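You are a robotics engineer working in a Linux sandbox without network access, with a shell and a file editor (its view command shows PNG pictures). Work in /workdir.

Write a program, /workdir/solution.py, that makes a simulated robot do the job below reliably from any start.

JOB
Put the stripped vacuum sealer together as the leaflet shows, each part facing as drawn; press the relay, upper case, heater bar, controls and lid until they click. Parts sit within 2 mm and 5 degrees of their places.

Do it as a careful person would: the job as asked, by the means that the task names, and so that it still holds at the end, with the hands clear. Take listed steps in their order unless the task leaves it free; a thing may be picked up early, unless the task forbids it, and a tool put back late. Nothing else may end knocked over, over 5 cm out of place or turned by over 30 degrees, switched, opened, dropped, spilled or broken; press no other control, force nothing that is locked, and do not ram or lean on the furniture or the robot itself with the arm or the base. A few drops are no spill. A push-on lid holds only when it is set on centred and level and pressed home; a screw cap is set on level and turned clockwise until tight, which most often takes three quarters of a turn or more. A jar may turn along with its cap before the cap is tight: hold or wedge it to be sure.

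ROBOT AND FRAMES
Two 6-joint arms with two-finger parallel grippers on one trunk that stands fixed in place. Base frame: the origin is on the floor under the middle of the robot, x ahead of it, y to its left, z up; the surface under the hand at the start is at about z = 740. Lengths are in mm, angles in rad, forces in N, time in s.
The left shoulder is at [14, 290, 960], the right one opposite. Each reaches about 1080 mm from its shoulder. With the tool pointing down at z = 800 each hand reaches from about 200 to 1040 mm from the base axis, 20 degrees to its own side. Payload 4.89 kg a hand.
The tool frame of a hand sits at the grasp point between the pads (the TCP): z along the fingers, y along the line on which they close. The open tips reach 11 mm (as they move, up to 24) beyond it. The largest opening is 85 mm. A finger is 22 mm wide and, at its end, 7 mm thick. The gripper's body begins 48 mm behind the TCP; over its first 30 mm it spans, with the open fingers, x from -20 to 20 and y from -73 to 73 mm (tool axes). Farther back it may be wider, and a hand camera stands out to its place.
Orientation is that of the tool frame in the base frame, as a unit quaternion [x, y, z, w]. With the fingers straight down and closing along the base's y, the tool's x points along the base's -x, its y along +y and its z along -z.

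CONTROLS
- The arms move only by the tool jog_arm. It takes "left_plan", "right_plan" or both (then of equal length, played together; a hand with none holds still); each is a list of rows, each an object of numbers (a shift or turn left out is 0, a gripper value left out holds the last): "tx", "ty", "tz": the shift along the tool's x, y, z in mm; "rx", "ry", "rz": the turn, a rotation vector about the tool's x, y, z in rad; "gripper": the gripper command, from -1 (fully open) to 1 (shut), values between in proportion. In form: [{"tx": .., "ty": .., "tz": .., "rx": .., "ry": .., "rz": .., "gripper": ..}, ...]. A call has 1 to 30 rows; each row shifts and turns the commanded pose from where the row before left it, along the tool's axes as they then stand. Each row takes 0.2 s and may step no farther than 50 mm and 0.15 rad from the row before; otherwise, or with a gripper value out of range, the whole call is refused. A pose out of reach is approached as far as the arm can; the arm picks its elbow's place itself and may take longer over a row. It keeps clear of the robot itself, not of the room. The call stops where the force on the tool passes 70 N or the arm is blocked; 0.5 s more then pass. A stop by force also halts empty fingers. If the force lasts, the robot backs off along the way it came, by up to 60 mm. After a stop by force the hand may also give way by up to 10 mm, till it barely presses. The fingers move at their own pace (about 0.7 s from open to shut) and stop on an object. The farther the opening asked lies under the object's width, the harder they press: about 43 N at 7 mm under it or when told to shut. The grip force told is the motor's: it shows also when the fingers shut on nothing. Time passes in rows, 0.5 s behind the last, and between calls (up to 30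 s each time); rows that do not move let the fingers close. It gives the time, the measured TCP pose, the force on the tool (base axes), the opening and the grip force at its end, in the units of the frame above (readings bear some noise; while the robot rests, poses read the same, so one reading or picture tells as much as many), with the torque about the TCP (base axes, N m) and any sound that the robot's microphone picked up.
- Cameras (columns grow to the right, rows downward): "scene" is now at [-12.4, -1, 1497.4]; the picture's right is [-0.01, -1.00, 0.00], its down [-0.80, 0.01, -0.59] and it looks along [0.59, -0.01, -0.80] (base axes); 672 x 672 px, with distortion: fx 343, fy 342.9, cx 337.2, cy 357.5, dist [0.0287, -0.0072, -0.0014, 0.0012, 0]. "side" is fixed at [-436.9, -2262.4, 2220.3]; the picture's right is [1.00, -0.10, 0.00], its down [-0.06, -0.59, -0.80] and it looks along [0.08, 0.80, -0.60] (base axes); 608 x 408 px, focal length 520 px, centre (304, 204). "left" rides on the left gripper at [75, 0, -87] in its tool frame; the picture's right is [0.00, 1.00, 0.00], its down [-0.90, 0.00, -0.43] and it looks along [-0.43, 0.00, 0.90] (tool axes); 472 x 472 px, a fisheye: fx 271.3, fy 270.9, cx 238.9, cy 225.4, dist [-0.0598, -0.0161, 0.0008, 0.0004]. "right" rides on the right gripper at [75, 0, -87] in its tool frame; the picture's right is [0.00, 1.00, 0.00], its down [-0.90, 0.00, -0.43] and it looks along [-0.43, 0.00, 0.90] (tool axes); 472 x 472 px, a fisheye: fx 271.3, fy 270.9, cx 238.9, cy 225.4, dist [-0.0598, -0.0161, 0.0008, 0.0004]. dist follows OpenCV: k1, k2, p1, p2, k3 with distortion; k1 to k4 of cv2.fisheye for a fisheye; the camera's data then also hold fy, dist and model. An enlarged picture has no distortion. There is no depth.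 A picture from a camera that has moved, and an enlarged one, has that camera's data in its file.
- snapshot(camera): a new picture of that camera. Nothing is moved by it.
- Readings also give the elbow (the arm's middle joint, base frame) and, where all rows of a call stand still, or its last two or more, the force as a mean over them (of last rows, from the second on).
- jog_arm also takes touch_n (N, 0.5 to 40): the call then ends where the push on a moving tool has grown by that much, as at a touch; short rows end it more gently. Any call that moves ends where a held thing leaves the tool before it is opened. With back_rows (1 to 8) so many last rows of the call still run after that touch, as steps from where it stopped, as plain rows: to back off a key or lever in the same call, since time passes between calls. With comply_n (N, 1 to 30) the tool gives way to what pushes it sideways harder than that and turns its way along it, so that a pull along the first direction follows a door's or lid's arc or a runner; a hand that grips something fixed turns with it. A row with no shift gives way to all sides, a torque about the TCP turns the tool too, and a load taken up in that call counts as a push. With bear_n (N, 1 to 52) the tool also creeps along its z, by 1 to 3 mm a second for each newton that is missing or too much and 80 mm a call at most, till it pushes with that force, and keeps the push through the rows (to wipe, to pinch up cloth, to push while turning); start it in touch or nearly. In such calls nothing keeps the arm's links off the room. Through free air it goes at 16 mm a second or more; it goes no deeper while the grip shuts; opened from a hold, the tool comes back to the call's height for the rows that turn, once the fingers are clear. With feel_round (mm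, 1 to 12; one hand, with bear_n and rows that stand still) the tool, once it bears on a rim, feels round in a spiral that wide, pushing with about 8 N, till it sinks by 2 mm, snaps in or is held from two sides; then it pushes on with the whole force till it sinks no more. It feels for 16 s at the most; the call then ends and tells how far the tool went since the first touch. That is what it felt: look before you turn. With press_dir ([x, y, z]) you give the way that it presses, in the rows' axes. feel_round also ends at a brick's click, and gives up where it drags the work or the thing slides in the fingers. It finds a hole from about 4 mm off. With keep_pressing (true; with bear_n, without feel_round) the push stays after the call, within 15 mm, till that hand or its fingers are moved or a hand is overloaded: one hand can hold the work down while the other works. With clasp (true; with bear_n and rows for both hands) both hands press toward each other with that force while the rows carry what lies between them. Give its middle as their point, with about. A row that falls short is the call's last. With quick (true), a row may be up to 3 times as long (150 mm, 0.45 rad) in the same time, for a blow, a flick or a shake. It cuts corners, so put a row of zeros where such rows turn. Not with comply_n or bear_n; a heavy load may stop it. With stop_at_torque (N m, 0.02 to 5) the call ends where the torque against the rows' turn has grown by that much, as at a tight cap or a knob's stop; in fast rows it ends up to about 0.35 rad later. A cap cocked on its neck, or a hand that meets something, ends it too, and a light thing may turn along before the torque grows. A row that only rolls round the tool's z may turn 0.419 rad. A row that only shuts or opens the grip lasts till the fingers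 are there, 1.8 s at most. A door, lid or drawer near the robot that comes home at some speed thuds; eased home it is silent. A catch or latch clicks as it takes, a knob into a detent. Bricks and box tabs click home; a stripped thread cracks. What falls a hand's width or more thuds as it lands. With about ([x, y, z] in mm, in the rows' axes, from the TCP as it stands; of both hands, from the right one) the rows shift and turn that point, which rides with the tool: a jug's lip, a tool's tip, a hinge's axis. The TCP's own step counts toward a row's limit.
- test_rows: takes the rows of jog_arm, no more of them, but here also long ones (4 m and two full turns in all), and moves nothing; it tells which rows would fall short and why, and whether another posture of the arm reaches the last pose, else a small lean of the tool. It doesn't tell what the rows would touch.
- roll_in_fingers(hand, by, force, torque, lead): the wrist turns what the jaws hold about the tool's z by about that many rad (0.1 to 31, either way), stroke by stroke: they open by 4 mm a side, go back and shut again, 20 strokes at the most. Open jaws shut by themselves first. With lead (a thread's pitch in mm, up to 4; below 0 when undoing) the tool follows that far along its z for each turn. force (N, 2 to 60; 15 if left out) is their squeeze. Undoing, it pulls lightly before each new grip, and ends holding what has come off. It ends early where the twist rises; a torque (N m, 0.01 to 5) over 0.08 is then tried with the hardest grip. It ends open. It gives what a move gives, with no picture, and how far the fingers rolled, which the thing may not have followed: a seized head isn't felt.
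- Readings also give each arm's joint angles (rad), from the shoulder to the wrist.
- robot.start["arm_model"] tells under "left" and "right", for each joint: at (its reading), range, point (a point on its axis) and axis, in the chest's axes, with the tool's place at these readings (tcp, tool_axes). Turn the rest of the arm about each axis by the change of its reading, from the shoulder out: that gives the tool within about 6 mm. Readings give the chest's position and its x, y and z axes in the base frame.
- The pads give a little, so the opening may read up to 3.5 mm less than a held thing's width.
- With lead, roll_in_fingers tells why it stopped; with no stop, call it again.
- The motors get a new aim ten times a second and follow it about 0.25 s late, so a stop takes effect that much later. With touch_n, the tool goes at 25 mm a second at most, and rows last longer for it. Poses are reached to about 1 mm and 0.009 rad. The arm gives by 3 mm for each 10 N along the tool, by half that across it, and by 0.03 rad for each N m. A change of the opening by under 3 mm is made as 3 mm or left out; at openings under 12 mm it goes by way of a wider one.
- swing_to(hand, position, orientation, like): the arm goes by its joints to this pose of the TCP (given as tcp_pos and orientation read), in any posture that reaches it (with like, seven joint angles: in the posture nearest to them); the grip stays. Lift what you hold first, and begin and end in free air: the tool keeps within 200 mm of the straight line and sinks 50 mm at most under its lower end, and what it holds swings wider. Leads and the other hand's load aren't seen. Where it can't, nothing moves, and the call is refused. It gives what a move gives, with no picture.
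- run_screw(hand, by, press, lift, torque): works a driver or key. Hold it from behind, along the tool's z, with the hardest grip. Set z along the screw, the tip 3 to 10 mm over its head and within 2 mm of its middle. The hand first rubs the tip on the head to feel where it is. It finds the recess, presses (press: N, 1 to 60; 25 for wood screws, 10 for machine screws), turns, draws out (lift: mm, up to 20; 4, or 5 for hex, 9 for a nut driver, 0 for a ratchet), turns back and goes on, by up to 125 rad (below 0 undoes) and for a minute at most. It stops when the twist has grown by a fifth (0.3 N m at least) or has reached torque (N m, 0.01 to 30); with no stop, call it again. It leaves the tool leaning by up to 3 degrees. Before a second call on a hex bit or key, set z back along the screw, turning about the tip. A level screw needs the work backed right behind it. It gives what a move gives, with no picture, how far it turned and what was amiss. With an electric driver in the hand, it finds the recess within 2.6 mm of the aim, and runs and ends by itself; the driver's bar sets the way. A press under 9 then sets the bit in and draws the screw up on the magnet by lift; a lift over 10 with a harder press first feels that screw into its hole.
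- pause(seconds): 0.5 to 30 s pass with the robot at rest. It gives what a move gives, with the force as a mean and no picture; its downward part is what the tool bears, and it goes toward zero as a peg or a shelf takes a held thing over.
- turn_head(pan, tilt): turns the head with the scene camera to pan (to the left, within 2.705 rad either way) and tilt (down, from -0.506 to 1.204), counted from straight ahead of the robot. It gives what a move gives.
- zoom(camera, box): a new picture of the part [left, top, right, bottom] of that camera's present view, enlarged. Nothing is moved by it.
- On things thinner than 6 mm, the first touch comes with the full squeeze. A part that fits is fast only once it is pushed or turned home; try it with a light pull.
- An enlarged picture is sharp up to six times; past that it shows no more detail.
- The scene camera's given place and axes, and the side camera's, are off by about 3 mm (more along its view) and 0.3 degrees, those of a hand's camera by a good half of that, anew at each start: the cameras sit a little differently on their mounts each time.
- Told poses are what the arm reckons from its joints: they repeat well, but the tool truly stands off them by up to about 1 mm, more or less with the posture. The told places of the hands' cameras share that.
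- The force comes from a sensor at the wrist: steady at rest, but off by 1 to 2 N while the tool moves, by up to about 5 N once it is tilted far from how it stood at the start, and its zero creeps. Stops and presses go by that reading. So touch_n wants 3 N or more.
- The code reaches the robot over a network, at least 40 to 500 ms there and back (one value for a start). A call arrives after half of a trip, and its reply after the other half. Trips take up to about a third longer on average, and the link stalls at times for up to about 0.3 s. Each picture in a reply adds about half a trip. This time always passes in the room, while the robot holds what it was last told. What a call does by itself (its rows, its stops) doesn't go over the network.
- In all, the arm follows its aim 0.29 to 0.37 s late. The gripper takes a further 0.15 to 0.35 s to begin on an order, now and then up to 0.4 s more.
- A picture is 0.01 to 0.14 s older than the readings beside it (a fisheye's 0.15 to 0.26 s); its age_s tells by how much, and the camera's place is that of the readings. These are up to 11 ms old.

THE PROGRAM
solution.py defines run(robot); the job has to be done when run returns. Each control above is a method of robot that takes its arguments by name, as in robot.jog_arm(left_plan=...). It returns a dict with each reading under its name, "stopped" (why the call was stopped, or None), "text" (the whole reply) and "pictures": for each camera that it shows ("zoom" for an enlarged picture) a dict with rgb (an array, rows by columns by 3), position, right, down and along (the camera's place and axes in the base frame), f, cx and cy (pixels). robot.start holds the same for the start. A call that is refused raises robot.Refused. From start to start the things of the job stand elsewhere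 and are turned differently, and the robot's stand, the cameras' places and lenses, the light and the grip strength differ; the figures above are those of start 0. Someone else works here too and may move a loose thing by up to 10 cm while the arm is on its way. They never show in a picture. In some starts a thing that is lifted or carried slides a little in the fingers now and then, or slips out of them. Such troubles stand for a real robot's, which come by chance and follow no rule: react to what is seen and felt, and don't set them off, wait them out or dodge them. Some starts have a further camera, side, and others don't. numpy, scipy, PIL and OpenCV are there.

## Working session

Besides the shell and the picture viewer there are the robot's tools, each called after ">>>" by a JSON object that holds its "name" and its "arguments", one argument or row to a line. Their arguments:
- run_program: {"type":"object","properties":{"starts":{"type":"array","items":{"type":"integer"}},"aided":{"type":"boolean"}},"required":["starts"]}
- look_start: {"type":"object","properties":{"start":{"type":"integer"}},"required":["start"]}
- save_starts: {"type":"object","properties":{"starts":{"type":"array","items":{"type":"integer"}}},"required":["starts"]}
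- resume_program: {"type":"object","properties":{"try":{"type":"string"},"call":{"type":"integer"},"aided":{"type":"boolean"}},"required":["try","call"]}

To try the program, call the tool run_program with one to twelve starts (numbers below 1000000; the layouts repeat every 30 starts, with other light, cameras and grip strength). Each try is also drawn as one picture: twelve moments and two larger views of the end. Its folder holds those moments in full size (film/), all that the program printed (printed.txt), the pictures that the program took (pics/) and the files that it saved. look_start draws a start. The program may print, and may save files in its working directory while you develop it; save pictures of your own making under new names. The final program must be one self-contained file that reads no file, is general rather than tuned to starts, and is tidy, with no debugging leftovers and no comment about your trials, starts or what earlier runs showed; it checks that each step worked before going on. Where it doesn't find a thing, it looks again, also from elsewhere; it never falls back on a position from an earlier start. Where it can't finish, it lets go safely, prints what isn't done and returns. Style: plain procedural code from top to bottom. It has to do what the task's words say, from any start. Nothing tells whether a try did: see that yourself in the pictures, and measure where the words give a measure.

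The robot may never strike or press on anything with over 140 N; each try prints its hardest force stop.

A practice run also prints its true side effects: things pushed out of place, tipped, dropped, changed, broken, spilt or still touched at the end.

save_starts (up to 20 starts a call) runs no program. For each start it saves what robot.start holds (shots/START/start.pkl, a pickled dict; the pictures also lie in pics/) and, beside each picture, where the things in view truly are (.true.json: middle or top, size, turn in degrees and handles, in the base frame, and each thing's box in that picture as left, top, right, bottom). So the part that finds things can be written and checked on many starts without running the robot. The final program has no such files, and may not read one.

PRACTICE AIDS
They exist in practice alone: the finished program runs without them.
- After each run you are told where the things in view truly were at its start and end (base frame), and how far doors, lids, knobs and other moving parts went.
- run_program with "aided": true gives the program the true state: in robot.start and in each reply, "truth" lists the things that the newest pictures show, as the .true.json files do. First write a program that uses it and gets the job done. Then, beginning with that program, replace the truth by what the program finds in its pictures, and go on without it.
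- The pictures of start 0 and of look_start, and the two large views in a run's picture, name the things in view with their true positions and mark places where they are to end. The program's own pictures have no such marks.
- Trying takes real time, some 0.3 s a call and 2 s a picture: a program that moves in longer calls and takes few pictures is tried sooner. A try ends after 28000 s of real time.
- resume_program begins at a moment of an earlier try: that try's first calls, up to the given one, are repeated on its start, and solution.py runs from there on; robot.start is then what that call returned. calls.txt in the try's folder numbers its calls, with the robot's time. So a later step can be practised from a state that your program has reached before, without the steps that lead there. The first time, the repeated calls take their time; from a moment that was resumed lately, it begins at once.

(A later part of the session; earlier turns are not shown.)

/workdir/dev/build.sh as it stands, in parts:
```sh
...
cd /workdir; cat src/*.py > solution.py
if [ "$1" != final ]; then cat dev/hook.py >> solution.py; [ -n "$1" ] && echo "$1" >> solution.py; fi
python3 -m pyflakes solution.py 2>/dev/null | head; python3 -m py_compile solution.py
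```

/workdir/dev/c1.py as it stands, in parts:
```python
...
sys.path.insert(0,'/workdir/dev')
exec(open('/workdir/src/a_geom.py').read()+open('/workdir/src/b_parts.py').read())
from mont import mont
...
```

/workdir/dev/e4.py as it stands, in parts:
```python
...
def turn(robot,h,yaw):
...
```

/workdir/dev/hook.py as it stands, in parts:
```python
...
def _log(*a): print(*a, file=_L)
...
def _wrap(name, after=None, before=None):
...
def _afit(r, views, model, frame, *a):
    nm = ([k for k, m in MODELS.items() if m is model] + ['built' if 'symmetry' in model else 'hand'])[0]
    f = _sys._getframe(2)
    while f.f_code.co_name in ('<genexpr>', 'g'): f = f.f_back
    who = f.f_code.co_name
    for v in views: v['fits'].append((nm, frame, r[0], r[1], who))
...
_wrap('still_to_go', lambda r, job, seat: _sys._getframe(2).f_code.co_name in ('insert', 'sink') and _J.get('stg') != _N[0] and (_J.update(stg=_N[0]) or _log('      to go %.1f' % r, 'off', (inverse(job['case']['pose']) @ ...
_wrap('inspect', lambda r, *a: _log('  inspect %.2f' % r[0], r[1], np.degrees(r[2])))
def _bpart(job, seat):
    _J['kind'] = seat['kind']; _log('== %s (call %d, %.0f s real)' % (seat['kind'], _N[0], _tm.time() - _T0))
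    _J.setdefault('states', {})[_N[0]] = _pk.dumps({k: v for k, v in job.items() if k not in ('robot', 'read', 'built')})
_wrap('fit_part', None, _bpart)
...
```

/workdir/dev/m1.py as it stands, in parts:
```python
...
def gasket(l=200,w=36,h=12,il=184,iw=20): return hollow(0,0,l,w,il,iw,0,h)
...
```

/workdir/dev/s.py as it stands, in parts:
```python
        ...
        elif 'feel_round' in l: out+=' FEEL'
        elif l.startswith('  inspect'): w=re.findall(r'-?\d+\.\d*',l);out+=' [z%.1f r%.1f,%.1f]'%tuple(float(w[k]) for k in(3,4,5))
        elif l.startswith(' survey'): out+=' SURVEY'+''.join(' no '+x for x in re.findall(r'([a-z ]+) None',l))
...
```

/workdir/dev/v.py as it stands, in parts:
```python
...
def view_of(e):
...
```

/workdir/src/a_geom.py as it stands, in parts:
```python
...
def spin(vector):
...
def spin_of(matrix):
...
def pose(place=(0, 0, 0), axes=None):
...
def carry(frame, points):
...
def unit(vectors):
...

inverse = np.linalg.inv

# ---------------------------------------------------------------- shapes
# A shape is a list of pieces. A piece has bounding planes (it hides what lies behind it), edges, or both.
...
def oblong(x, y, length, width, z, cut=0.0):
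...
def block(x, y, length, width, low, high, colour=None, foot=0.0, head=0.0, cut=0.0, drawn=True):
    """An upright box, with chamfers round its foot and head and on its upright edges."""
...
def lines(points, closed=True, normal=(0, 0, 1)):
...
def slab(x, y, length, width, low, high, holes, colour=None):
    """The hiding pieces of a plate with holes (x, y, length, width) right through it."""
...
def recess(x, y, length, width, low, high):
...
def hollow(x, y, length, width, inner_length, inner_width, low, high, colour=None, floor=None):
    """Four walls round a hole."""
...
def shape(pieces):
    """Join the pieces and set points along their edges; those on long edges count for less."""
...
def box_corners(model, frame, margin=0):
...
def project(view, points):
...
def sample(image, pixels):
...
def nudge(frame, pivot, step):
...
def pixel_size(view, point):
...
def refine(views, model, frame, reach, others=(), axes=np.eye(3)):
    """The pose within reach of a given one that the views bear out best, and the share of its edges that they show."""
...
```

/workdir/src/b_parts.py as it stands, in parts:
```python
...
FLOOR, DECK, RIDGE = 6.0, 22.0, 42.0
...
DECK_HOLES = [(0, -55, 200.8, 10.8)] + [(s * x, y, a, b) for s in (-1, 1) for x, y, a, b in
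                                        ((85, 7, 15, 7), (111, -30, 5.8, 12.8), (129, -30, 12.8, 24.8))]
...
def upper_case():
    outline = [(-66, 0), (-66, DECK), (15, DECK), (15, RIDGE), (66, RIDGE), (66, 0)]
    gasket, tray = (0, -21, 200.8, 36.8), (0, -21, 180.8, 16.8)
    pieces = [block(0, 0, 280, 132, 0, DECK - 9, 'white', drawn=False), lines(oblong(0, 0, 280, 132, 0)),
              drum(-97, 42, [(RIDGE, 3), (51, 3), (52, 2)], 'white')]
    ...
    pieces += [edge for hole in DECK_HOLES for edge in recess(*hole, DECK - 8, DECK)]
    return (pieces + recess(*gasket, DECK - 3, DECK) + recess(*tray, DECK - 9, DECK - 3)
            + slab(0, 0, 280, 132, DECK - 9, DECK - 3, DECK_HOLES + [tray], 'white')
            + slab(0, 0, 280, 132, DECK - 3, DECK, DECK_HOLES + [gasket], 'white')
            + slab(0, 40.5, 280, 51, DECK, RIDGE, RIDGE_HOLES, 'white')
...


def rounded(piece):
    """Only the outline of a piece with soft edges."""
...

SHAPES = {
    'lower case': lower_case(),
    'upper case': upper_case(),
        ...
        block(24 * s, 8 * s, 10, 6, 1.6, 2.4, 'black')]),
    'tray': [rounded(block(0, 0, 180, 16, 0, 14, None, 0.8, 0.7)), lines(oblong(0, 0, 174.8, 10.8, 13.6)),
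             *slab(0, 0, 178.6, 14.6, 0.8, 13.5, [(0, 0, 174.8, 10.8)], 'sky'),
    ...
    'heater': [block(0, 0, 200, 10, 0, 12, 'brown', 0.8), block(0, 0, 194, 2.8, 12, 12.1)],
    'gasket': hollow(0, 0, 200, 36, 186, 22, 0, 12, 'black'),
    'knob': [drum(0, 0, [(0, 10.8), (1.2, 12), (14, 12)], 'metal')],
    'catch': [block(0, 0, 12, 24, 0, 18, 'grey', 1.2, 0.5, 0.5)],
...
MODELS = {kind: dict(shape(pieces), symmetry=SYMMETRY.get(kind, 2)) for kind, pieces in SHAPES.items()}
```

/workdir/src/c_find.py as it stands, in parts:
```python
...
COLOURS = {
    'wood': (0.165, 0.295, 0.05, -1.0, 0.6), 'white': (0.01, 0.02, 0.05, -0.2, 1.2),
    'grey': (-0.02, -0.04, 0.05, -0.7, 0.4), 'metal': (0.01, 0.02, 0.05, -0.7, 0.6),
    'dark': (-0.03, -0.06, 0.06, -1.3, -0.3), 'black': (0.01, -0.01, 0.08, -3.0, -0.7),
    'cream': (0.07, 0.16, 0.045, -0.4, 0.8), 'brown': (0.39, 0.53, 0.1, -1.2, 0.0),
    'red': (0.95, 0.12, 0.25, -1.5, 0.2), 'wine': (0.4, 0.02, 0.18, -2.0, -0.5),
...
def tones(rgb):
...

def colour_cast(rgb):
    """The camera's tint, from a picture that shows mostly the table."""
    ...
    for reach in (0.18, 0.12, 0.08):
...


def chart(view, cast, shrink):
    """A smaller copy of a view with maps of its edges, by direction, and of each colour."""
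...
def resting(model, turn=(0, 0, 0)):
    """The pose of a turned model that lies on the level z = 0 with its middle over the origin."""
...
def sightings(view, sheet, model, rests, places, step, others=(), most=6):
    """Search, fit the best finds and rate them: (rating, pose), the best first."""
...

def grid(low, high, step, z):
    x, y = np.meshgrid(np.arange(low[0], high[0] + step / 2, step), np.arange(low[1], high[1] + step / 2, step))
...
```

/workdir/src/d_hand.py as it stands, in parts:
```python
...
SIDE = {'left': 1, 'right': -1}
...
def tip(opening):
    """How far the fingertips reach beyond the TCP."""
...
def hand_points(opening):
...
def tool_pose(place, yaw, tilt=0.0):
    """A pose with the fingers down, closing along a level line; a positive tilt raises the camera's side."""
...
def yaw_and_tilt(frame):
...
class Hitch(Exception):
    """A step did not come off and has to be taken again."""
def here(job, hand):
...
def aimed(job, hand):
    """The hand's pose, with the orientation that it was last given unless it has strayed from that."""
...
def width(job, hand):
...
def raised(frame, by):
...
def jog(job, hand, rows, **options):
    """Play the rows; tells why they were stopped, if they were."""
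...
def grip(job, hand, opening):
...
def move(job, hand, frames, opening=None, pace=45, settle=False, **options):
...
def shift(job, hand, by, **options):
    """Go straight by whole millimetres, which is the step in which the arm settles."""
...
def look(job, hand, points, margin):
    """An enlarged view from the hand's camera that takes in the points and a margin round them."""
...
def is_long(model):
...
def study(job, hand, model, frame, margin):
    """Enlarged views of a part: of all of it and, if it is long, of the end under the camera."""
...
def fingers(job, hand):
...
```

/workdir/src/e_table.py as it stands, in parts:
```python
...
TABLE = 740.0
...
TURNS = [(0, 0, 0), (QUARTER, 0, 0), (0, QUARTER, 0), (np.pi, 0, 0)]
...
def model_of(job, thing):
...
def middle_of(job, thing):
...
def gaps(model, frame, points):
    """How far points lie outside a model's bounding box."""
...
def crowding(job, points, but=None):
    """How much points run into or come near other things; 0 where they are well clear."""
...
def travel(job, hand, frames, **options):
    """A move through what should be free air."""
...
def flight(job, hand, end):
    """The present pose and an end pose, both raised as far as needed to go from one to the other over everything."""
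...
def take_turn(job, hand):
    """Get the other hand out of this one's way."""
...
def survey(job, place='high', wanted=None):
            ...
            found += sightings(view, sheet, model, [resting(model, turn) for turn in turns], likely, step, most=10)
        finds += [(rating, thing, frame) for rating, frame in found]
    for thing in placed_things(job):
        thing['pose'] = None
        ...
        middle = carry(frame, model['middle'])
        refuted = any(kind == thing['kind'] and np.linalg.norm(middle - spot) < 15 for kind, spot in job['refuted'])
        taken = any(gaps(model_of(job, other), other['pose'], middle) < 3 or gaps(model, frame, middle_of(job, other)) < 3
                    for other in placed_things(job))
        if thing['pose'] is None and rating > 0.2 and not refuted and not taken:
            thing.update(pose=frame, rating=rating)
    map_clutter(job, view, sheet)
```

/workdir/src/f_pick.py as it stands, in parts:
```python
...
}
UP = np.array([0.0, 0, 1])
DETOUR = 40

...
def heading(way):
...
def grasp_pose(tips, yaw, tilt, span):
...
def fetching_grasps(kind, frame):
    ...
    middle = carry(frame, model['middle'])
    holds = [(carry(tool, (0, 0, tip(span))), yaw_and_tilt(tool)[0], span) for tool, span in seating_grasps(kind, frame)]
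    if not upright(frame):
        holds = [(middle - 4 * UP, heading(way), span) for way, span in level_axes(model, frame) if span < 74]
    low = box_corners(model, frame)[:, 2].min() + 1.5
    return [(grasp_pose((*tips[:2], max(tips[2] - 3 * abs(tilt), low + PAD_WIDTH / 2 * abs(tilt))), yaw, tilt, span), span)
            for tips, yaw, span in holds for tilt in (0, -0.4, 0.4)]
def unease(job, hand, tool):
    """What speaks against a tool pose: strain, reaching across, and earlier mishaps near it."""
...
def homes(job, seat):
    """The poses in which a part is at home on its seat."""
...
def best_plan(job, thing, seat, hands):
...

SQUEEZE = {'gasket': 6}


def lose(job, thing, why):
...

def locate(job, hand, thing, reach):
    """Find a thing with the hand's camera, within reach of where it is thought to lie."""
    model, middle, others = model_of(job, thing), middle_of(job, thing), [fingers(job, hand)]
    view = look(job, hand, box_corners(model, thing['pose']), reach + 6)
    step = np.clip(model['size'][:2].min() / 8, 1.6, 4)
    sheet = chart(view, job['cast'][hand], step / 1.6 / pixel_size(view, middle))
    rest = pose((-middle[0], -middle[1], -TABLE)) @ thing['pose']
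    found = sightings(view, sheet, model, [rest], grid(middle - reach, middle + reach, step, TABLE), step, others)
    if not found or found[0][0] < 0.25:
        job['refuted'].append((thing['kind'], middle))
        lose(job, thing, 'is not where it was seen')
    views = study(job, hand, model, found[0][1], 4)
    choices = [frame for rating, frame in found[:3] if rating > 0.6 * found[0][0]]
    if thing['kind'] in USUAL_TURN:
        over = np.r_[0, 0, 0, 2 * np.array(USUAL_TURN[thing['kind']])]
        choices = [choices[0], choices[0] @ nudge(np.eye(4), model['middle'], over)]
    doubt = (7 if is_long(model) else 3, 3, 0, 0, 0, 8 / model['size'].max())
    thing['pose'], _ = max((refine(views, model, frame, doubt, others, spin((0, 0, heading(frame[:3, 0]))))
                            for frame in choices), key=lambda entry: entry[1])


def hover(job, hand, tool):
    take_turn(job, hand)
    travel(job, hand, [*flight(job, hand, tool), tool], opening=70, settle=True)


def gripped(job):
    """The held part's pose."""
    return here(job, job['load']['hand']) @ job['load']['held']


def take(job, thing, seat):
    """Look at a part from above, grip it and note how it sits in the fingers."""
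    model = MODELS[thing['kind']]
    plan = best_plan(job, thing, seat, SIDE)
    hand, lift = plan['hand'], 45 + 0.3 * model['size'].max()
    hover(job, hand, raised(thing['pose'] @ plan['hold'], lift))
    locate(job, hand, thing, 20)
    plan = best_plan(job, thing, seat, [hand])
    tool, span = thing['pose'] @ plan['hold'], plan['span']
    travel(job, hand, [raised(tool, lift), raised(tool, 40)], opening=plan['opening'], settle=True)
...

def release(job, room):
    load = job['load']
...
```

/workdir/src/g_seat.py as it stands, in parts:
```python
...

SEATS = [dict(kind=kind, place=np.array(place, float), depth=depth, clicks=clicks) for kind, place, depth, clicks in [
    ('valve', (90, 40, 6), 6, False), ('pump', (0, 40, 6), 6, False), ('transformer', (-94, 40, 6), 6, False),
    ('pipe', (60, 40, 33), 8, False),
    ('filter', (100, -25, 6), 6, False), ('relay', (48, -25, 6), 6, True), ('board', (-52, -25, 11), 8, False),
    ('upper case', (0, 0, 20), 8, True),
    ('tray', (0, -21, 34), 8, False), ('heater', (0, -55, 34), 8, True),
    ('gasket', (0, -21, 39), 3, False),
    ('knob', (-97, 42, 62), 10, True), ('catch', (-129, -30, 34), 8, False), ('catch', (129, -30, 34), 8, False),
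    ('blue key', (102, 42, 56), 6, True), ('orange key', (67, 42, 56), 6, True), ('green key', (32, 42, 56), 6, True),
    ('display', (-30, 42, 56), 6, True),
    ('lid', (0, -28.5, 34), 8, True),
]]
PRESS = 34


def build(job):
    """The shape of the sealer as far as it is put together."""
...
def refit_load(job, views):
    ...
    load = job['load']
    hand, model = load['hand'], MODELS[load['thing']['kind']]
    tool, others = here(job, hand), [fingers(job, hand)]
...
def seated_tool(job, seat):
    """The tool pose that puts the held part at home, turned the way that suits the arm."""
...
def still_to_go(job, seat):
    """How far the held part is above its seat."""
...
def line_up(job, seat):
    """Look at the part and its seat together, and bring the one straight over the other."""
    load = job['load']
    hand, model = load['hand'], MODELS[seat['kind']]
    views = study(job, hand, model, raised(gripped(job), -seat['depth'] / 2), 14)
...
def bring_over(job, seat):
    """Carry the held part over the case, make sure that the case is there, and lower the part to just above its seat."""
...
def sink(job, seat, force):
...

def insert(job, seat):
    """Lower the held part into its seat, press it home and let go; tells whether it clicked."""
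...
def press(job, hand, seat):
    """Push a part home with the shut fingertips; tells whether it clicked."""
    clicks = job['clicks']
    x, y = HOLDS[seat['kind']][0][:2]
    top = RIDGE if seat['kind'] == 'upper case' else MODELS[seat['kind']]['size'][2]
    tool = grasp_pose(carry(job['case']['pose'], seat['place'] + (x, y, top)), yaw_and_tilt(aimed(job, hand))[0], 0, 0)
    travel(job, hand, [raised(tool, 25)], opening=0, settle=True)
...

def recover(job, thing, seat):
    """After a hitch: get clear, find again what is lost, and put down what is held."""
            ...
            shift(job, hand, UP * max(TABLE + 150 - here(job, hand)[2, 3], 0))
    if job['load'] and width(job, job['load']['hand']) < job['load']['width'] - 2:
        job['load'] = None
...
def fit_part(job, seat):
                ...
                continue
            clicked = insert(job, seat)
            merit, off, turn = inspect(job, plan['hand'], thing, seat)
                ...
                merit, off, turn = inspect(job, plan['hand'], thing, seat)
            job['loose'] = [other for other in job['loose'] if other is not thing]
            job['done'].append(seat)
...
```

View /workdir/pics/m.png

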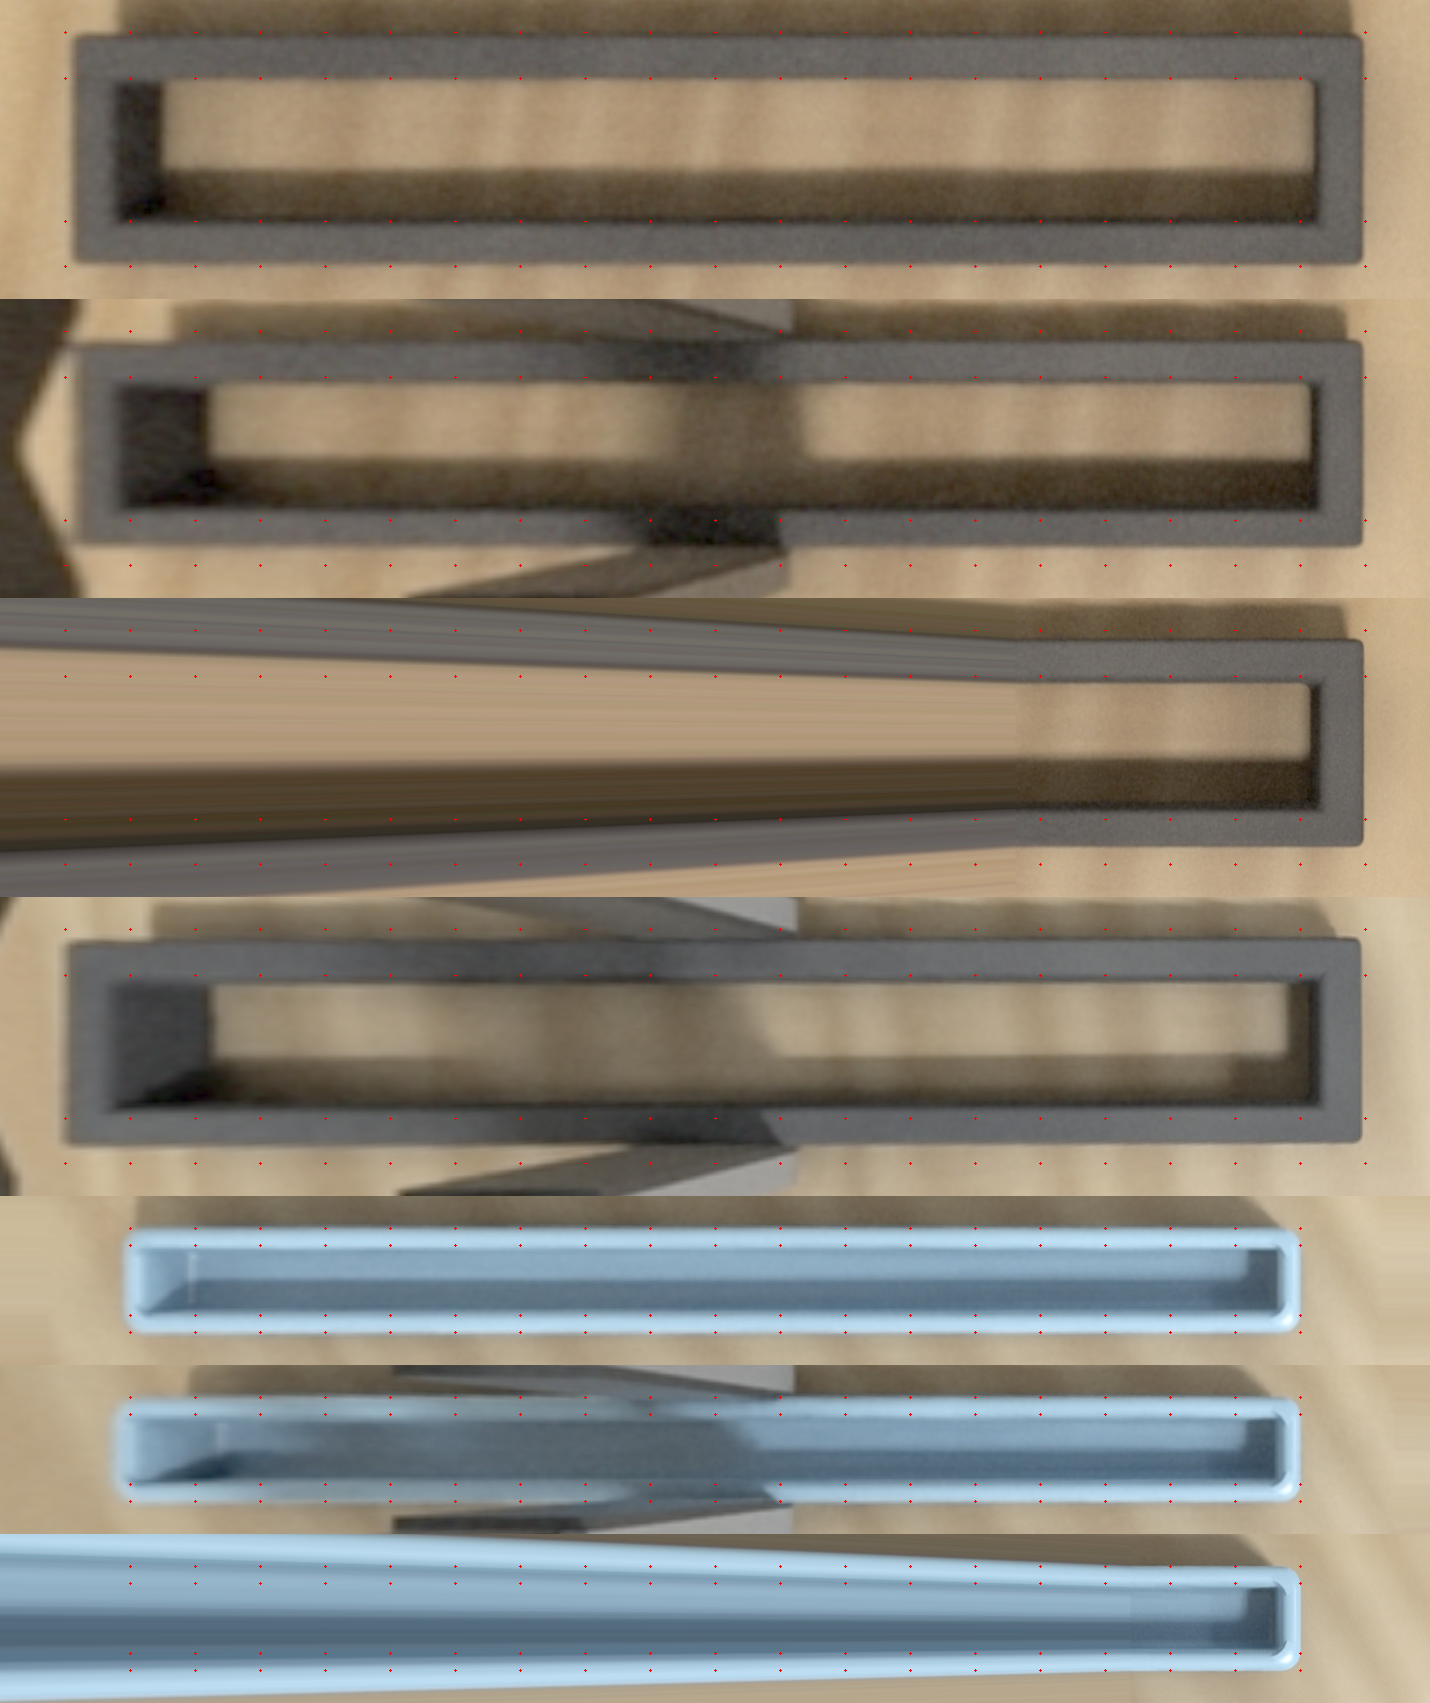

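```bash
cd /workdir && python3 - <<'E'
import re
def sub(f,a,b,n=1):
    s=open(f).read()
    assert s.count(a)>=1,(f,a)
    assert n!=1 or s.count(a)==1,(f,a,s.count(a))
    open(f,'w').write(s.replace(a,b))
def between(f,a,b,new):
    s=open(f).read();i=s.index(a);j=s.index(b,i) if b else len(s)
    open(f,'w').write(s[:i]+new+s[j:])
B='src/b_parts.py'
sub(B,"0, DECK - 9, 'white', drawn=False)","0, DECK - 8, 'white', drawn=False)")
sub(B,"""    return (pieces + recess(*gasket, DECK - 3, DECK) + recess(*tray, DECK - 9, DECK - 3)
            + slab(0, 0, 280, 132, DECK - 9, DECK - 3, DECK_HOLES + [tray], 'white')
            + slab(0, 0, 280, 132, DECK - 3, DECK, DECK_HOLES + [gasket], 'white')""","""    return (pieces + recess(*gasket, DECK - 4, DECK) + recess(*tray, DECK - 8, DECK - 4)
            + slab(0, 0, 280, 132, DECK - 8, DECK - 4, DECK_HOLES + [tray], 'white')
            + slab(0, 0, 280, 132, DECK - 4, DECK, DECK_HOLES + [gasket], 'white')""")
sub(B,"SHAPES = {\n","""def gasket(squash=1.0):
    return hollow(0, 0, 199.4, 35.4 * squash, 186, 22 * squash, 0, 11.8, 'black')


SHAPES = {
""")
sub(B,"hollow(0, 0, 200, 36, 186, 22, 0, 12, 'black'),\n    'knob'","gasket(),\n    'knob'")
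sub(B,"gasket, tray = (0, -21, 200.8, 36.8), (0, -21, 180.8, 16.8)","wide, narrow = (0, -21, 200.8, 36.8), (0, -21, 180.8, 16.8)")
sub(B,"*gasket, DECK","*wide, DECK");sub(B,"*tray, DECK","*narrow, DECK");sub(B,"+ [tray]","+ [narrow]");sub(B,"+ [gasket]","+ [wide]")
sub(B,"[rounded(block(0, 0, 180, 16, 0, 14, None, 0.8, 0.7)), lines(oblong(0, 0, 174.8, 10.8, 13.6)),","[rounded(block(0, 0, 180, 16, 0, 14, None, 0.8, 0.7)), lines(oblong(0, 0, 174.4, 10.4, 13.4)),")
C='src/c_find.py'
between(C,"def colour_cast","def chart",'''def colour_cast(rgb, cast=(0, 0), reaches=(0.18, 0.12, 0.08)):
    """The tint of the camera and the light, from the table's colour in a picture."""
    chroma = tones(cv2.blur(rgb, (3, 3)))[::3, ::3, :2].reshape(-1, 2) - COLOURS['wood'][:2]
    for reach in reaches:
        near = np.linalg.norm(chroma - cast, axis=1) < reach
        cast = np.median(chroma[near], 0) if near.mean() > 0.1 else cast
    return cast


''')
sub(C,"def grid(low",'''def corner_cuts(view, model, frame, way):
    """Seen from straight above, how many more millimetres are cut off a block's corners at one end than at the other."""
    axes = np.array([way, np.cross(UP, way)])
    corners = box_corners(model, frame)
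    half = np.ptp(corners @ axes.T, axis=0) / 2
    steps = np.stack(np.meshgrid(*(np.arange(-h - 3, h + 3, 0.1) for h in half)), -1)
    middle = np.r_[corners.mean(0)[:2], corners[:, 2].max() - 1]
    chroma = sample(tones(cv2.GaussianBlur(view['rgb'], (0, 0), 1.2))[..., :2], project(view, middle + steps @ axes))
    beyond = (np.abs(steps) - half).max(-1)
    own, table = (np.linalg.norm(chroma - np.median(chroma[zone], 0), axis=-1) for zone in (beyond < -1, beyond > 1.5))
    inside = cv2.morphologyEx(((own < table) & (beyond < 1.5)).astype(np.uint8), cv2.MORPH_OPEN, np.ones((5, 5)))
    reach = (steps[inside > 0] @ np.array([(1, 0), (1, 1), (1, -1), (-1, 0), (-1, 1), (-1, -1)]).T).max(0, initial=0)
    return reach @ (2, -1, -1, -2, 1, 1)


def foot_found(view, model, frame):
    """A plain block fills the same room in several poses; only its foot is chamfered. Gives the pose that the view shows."""
    poses = [frame @ nudge(np.eye(4), model['middle'], np.r_[0, 0, 0, turn.as_rotvec()]) for turn in Rotation.create_group('O')
             if np.abs(np.abs(turn.apply(model['size'])) - model['size']).max() < 1]
    lying = [(corner_cuts(view, model, other, -other[:3, 2]), other) for other in poses if abs(other[2, 2]) < 0.5]
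    standing = [(0.8, other) for other in [frame] * int(frame[2, 2] < -0.5) + poses if other[2, 2] > 0.5 or other is frame]
    return max(standing + lying, key=lambda entry: entry[0])[1]


def grid(low''')
sub('src/a_geom.py',"inverse = np.linalg.inv\n","inverse = np.linalg.inv\nUP = np.array([0.0, 0, 1])\n")
F='src/f_pick.py'
sub(F,"UP = np.array([0.0, 0, 1])\n","")
sub(F,"holds = [(middle - 4 * UP, heading(way), span) for","holds = [(np.r_[middle[:2], top - 8], heading(way), span) for")
sub(F,"""    holds = [(carry(tool, (0, 0, tip(span))), yaw""","""    low, top = np.sort(box_corners(model, frame)[:, 2])[[0, -1]] + (1.5, 0)
    holds = [(carry(tool, (0, 0, tip(span))), yaw""")
sub(F,"    low = box_corners(model, frame)[:, 2].min() + 1.5\n","")
between(F,"def locate","def release",'''def locate(job, hand, thing, reach):
    """Find a thing with the hand's camera, within reach of where it is thought to lie."""
    model, middle = model_of(job, thing), middle_of(job, thing)
    others = [fingers(job, hand)] + ([] if thing is job['case'] else [(job['built'], job['case']['pose'])])
    view = look(job, hand, box_corners(model, thing['pose']), reach + 6)
    step = np.clip(model['size'][:2].min() / 8, 1.6, 4)
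    cast = colour_cast(view['rgb'], job['cast'][hand], (0.12, 0.08))
    sheet = chart(view, cast, step / 1.6 / pixel_size(view, middle))
    rests = [pose((-middle[0], -middle[1], -TABLE)) @ thing['pose']]
    if thing.pop('any side', False):
        rests = [resting(model, turn) for turn in TURNS]
    found = sightings(view, sheet, model, rests, grid(middle - reach, middle + reach, step, TABLE), step, others)
    if not found or found[0][0] < 0.16:
        job['refuted'].append((thing['kind'], middle))
        job['shunned'].append((hand, here(job, hand)))
        lose(job, thing, 'is not where it was seen')
    views = study(job, hand, model, found[0][1], 4)
    doubt = (7 if is_long(model) else 3, 3, 0, 0, 0, 8 / model['size'].max())
    thing['pose'], _ = max((refine(views, model, frame, doubt, others, spin((0, 0, heading(frame[:3, 0]))))
                            for rating, frame in found[:3] if rating > 0.6 * found[0][0]), key=lambda entry: entry[1])
    if thing['kind'] in PLAIN:
        thing['pose'] = foot_found(views[0], model, thing['pose'])


def hover(job, hand, tool, opening=70):
    take_turn(job, hand)
    travel(job, hand, [*flight(job, hand, tool), tool], opening=opening, settle=True)


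def vantage(job, hand, thing, grasp):
    """A pose near a grasp from which the camera looks straight down on a part, or on one end of a long part."""
    model = MODELS[thing['kind']]
    if is_long(model):
        return raised(grasp, 110)
    top = np.r_[middle_of(job, thing)[:2], box_corners(model, thing['pose'])[:, 2].max()]
    tools = {turn: tool_pose(top + (55 + 0.2 * model['size'].max()) * UP, yaw_and_tilt(grasp)[0] + turn)
             @ pose(-job['mount'][hand][:3, 3] * (1, 1, 0)) for turn in np.arange(-6, 6) * np.pi / 6}
    return tools[min(tools, key=lambda turn: unease(job, hand, tools[turn]) + 2 * abs(turn)
                     + crowding(job, carry(raised(tools[turn], -10), hand_points(70))))]


def gripped(job):
    """The held part's pose."""
    return here(job, job['load']['hand']) @ job['load']['held']


def take(job, thing, seat):
    """Look at a part from above, grip it and note how it sits in the fingers."""
    plan = best_plan(job, thing, seat, SIDE)
    hand = plan['hand']
    hover(job, hand, vantage(job, hand, thing, thing['pose'] @ plan['hold']))
    locate(job, hand, thing, 20)
    plan = best_plan(job, thing, seat, [hand])
    tool, span = thing['pose'] @ plan['hold'], plan['span']
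    hover(job, hand, raised(tool, 40), plan['opening'])
    travel(job, hand, [tool], pace=4, touch_n=8)
    grip(job, hand, max(span - SQUEEZE.get(thing['kind'], 10), 0))
    if not span - 4.8 < width(job, hand) < span + 2.5:
        job['shunned'].append((hand, tool))
        grip(job, hand, plan['opening'])
        raise Hitch(f'the fingers missed the {thing["kind"]}')
    model = shape(gasket(width(job, hand) / 36)) if thing['kind'] == 'gasket' else MODELS[thing['kind']]
    tool = here(job, hand)
    slip = inverse(tool) @ thing['pose'] @ plan['hold']
    squared = tool @ pose(slip[:3, 3] * (1, 0, 1), spin(spin_of(slip) * (0, 1, 0))) @ inverse(plan['hold'])
    frame, merit = refine(study(job, hand, model, squared, 4), model, squared, (3, 0.8, 0, 0, 0, 0.012),
                          [fingers(job, hand), (job['built'], job['case']['pose'])], spin((0, 0, yaw_and_tilt(tool)[0])))
    job['load'] = dict(plan, thing=thing, model=model, held=inverse(tool) @ frame, merit=merit, width=width(job, hand))
    thing['pose'] = None
    return plan


''')
sub(F,"SQUEEZE = {'gasket': 6}\n","SQUEEZE = {'gasket': 6}\nPLAIN = ('relay', 'catch', 'filter', 'knob', 'green key', 'orange key', 'blue key')\n")
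T='src/e_table.py'
sub(T,"""        refuted = any(kind == thing['kind'] and np.linalg.norm(middle - spot) < 15 for kind, spot in job['refuted'])
""","")
sub(T,"rating > 0.2 and not refuted and not taken:\n            thing.update(pose=frame, rating=rating)","rating > 0.2 and not taken:\n            thing.update({'pose': frame, 'rating': rating, 'any side': thing is wanted})")
sub(T,"""        finds += [(rating, thing, frame) for rating, frame in found]
""","""        spots = [spot for kind, spot in job['refuted'] if kind == thing['kind']]
        finds += [(rating * 0.55 ** sum(gaps(model, frame, spot) < 5 for spot in spots), thing, frame)
                  for rating, frame in found]
""")
G='src/g_seat.py'
between(G,"SEATS =","PRESS =",'''SEATS = [dict(kind=kind, place=np.array(place, float), depth=depth, clicks=clicks) for kind, place, depth, clicks in [
    ('valve', (90, 40, 6), 6, False), ('pump', (0, 40, 6), 6, False), ('transformer', (-94, 40, 6), 6, False),
    ('pipe', (60, 40, 33), 8, False),
    ('filter', (100, -25, 6), 6, False), ('relay', (48, -25, 6), 6, True), ('board', (-52, -25, 11), 8, False),
    ('upper case', (0, 0, 20), 8, True),
    ('tray', (0, -21, 34), 8, False), ('heater', (0, -55, 34), 8, True),
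    ('gasket', (0, -21, 38), 10, False),
    ('knob', (-97, 42, 62), 10, True), ('catch', (-129, -30, 34), 8, True), ('catch', (129, -30, 34), 8, True),
    ('blue key', (102, 42, 56), 6, True), ('orange key', (67, 42, 56), 6, True), ('green key', (32, 42, 56), 6, True),
    ('display', (-30, 42, 56), 6, True),
    ('lid', (0, -28.5, 34), 8, True),
]]
BLUNT = ('tray', 'gasket')
TOPS = {'pump': [(30, 0, 35)], 'upper case': [(0, 40.5, RIDGE)], 'tray': [(-82, 0, 14), (82, 0, 14)],
        'gasket': [(-90, 0, 12), (90, 0, 12)]}
''')
sub(G,"hand, model = load['hand'], MODELS[load['thing']['kind']]","hand, model = load['hand'], load['model']")
sub(G,"hand, model = load['hand'], MODELS[seat['kind']]","hand, model = load['hand'], load['model']",2)
between(G,"def insert","def recover",'''def tuck_in(job, seat):
    """For a long part without lead-in: dip one end into the recess, feel for its sides, slide to its end and lower the rest."""
    load = job['load']
    tool, foot, dip = seated_tool(job, seat), load['held'][:3, 3], 0.05
    rise = dip * load['model']['size'][0] / 2
    steps = [(-1.5, 0, 7 + rise, dip), (-1.5, 0, 1 + rise, dip), (-1.5, 1.6, 1 + rise, dip), (-1.5, -1.6, 1 + rise, dip),
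             (-1.5, 0, 1 + rise, dip), (1.3, 0, 1 + rise, dip), (1.3, 0, rise / 2, dip / 2), (1, 0, 0.5, 0)]
    frames = [tool @ nudge(np.eye(4), foot, np.array([x, y, -up, 0, -pitch, 0])) for x, y, up, pitch in steps]
    move(job, load['hand'], frames, pace=0.6, touch_n=15)


def insert(job, seat):
    """Lower the held part into its seat, press it home and let go."""
    hand, clicks = job['load']['hand'], job['clicks']
    bring_over(job, seat)
    for attempt in range(4):
        line_up(job, seat)
        if seat['kind'] in BLUNT:
            tuck_in(job, seat)
        left = sink(job, seat, 10)
        if left > seat['depth'] - 2 and attempt:
            jog(job, hand, [{}] * 3, bear_n=12, feel_round=3)
            left = still_to_go(job, seat)
        if left < seat['depth'] - 1 and job['clicks'] == clicks and (seat['clicks'] or left > 0.8):
            left = sink(job, seat, PRESS if seat['clicks'] else 20)
        if left < 2.4 or job['clicks'] > clicks:
            release(job, 3.5 if seat['kind'] == 'lid' else 8)
            shift(job, hand, 25 * UP)
            return
        travel(job, hand, [raised(aimed(job, hand), seat['depth'] + 5 - left)], pace=4, settle=True)
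    raise Hitch(f'the {seat["kind"]} did not go into its seat')


def press(job, hand, seat, top):
    """Push on a point of a part in its seat with the shut fingertips; gives how far it stands proud."""
    point = carry(job['case']['pose'], seat['place'] + top)
    tool = grasp_pose(point, yaw_and_tilt(aimed(job, hand))[0], 0, 0)
    grip(job, hand, 0)
    travel(job, hand, [raised(tool, 20), raised(tool, 11)], settle=True)
    move(job, hand, [raised(tool, -20 if seat['clicks'] else -8)], pace=1, touch_n=40 if seat['clicks'] else 8)
    proud = here(job, hand)[2, 3] - tool[2, 3]
    move(job, hand, [raised(tool, 20)])
    return proud


def prove(job, hand, thing, seat, clicks):
    """Make sure that a part is home: by its click, or by feeling its height if it makes none."""
    if job['clicks'] > clicks:
        return
    model = MODELS[seat['kind']]
    heights = [press(job, hand, seat, top) for top in TOPS.get(seat['kind'], [(0, 0, model['size'][2])])]
    level = max(np.abs(heights)) < 2
    if job['clicks'] > clicks or (level and not seat['clicks']):
        return
    if min(heights) < -4:
        lose(job, thing, 'is not in its seat')
    home = min(homes(job, seat), key=lambda frame: np.linalg.norm(spin_of(frame @ inverse(thing['pose']))))
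    thing['pose'] = raised(home, max(np.mean(heights), 0))
    if max(heights) < 1 and thing['kind'] in PLAIN:
        thing['pose'] = thing['pose'] @ nudge(np.eye(4), model['middle'], np.r_[0, 0, 0, np.pi, 0, 0])
    raise Hitch(f'the {thing["kind"]} is not home')


''')
between(G,"            clicked = insert(job, seat)","            job['loose'] =","""            clicks = job['clicks']
            insert(job, seat)
            prove(job, plan['hand'], thing, seat, clicks)
""")
sub(G,"job['load']['width'] - 2:","job['load']['width'] - 1.5:")
H='dev/hook.py'
sub(H,"_wrap('inspect', lambda r, *a: _log('  inspect %.2f' % r[0], r[1], np.degrees(r[2])))","_wrap('press', lambda r, *a: _log('  proud %.1f' % r))\n_wrap('corner_cuts', lambda r, *a: r > 0 and _J.get('cut') != round(r, 2) and (_J.update(cut=round(r, 2)) or _log('     cuts %.2f' % r)))")
sub(H,"['built' if 'symmetry' in model else 'hand']","['built' if 'symmetry' in model else 'gasket' if model['size'][0] > 199 else 'hand']")
sub(H,"if k not in ('robot', 'read', 'built')","if k not in ('robot', 'read', 'built')")
sub('dev/s.py',"        elif l.startswith('  inspect')","        elif l.startswith('  proud'): out+=' ['+l.split()[1]+']'\n        elif ' cuts ' in l: out+=' k'+l.split()[1]\n        elif l.startswith('  inspect')")
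E
cat > dev/f3.py <<'E'
from v import *
for run,ids in (('012_start0',(124,132,134,137,39)),):
    V=load(run)['views']
    for i in ids:
        e=V[i];f=max(e['fits'],key=lambda f:f[3]);m=MODELS[f[0]];F=f[2];v=view_of(e)
        ray=unit(v['frame'][:3,3]-carry(F,m['middle']))
        G=foot_found(v,m,F)
        print(i,f[0],ray,'%.2f'%corner_cuts(v,m,F,-F[:3,2]),np.degrees(heading(-F[:3,2])),np.degrees(heading(-G[:3,2])))
E
python3 dev/f3.py; dev/build.sh
```

```text
124 catch [ 0.03 -0.24  0.97] -0.90 92.95432804595477 -87.04567195404523
132 catch [0.18 0.18 0.97] 1.40 51.217845939510916 51.217845939510916
134 catch [-0.32  0.27  0.91] 1.20 51.22323783081419 51.22323783081419
137 catch [-0.03 -0.24  0.97] -1.10 81.45820874937976 -98.54179125062024
39 relay [-0.77  0.12  0.62] -0.00 -7.794923855117277 -97.79492385504159
```

```bash
cd /workdir && cat > dev/ed.py <<'E'
def sub(f,a,b,n=1):
    f='/workdir/'+f;s=open(f).read()
    assert s.count(a)==n,(f,a,s.count(a))
    open(f,'w').write(s.replace(a,b))
def between(f,a,b,new):
    f='/workdir/'+f;s=open(f).read();i=s.index(a);j=s.index(b,i) if b else len(s)
    open(f,'w').write(s[:i]+new+s[j:])
A,B,C,D,T,F,G,H='src/a_geom.py','src/b_parts.py','src/c_find.py','src/d_hand.py','src/e_table.py','src/f_pick.py','src/g_seat.py','dev/hook.py'
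E
cd dev && python3 - <<'E'
from ed import *
sub(F,"""    if thing['kind'] in PLAIN:
        thing['pose'] = foot_found(views[0], model, thing['pose'])
""","    return views[0]\n")
sub(F,"""    locate(job, hand, thing, 20)
""","""    view = locate(job, hand, thing, 20)
    if thing['kind'] in PLAIN:
        aside = (middle_of(job, thing) - view['frame'][:3, 3]) * (1, 1, 0)
        if np.linalg.norm(aside) > 4:
            travel(job, hand, [pose(aside) @ aimed(job, hand)], settle=True)
            view = locate(job, hand, thing, 8)
        thing['pose'] = foot_found(view, MODELS[thing['kind']], thing['pose'])
""")
E
cd .. && dev/build.sh
```

```text
(no output)
```

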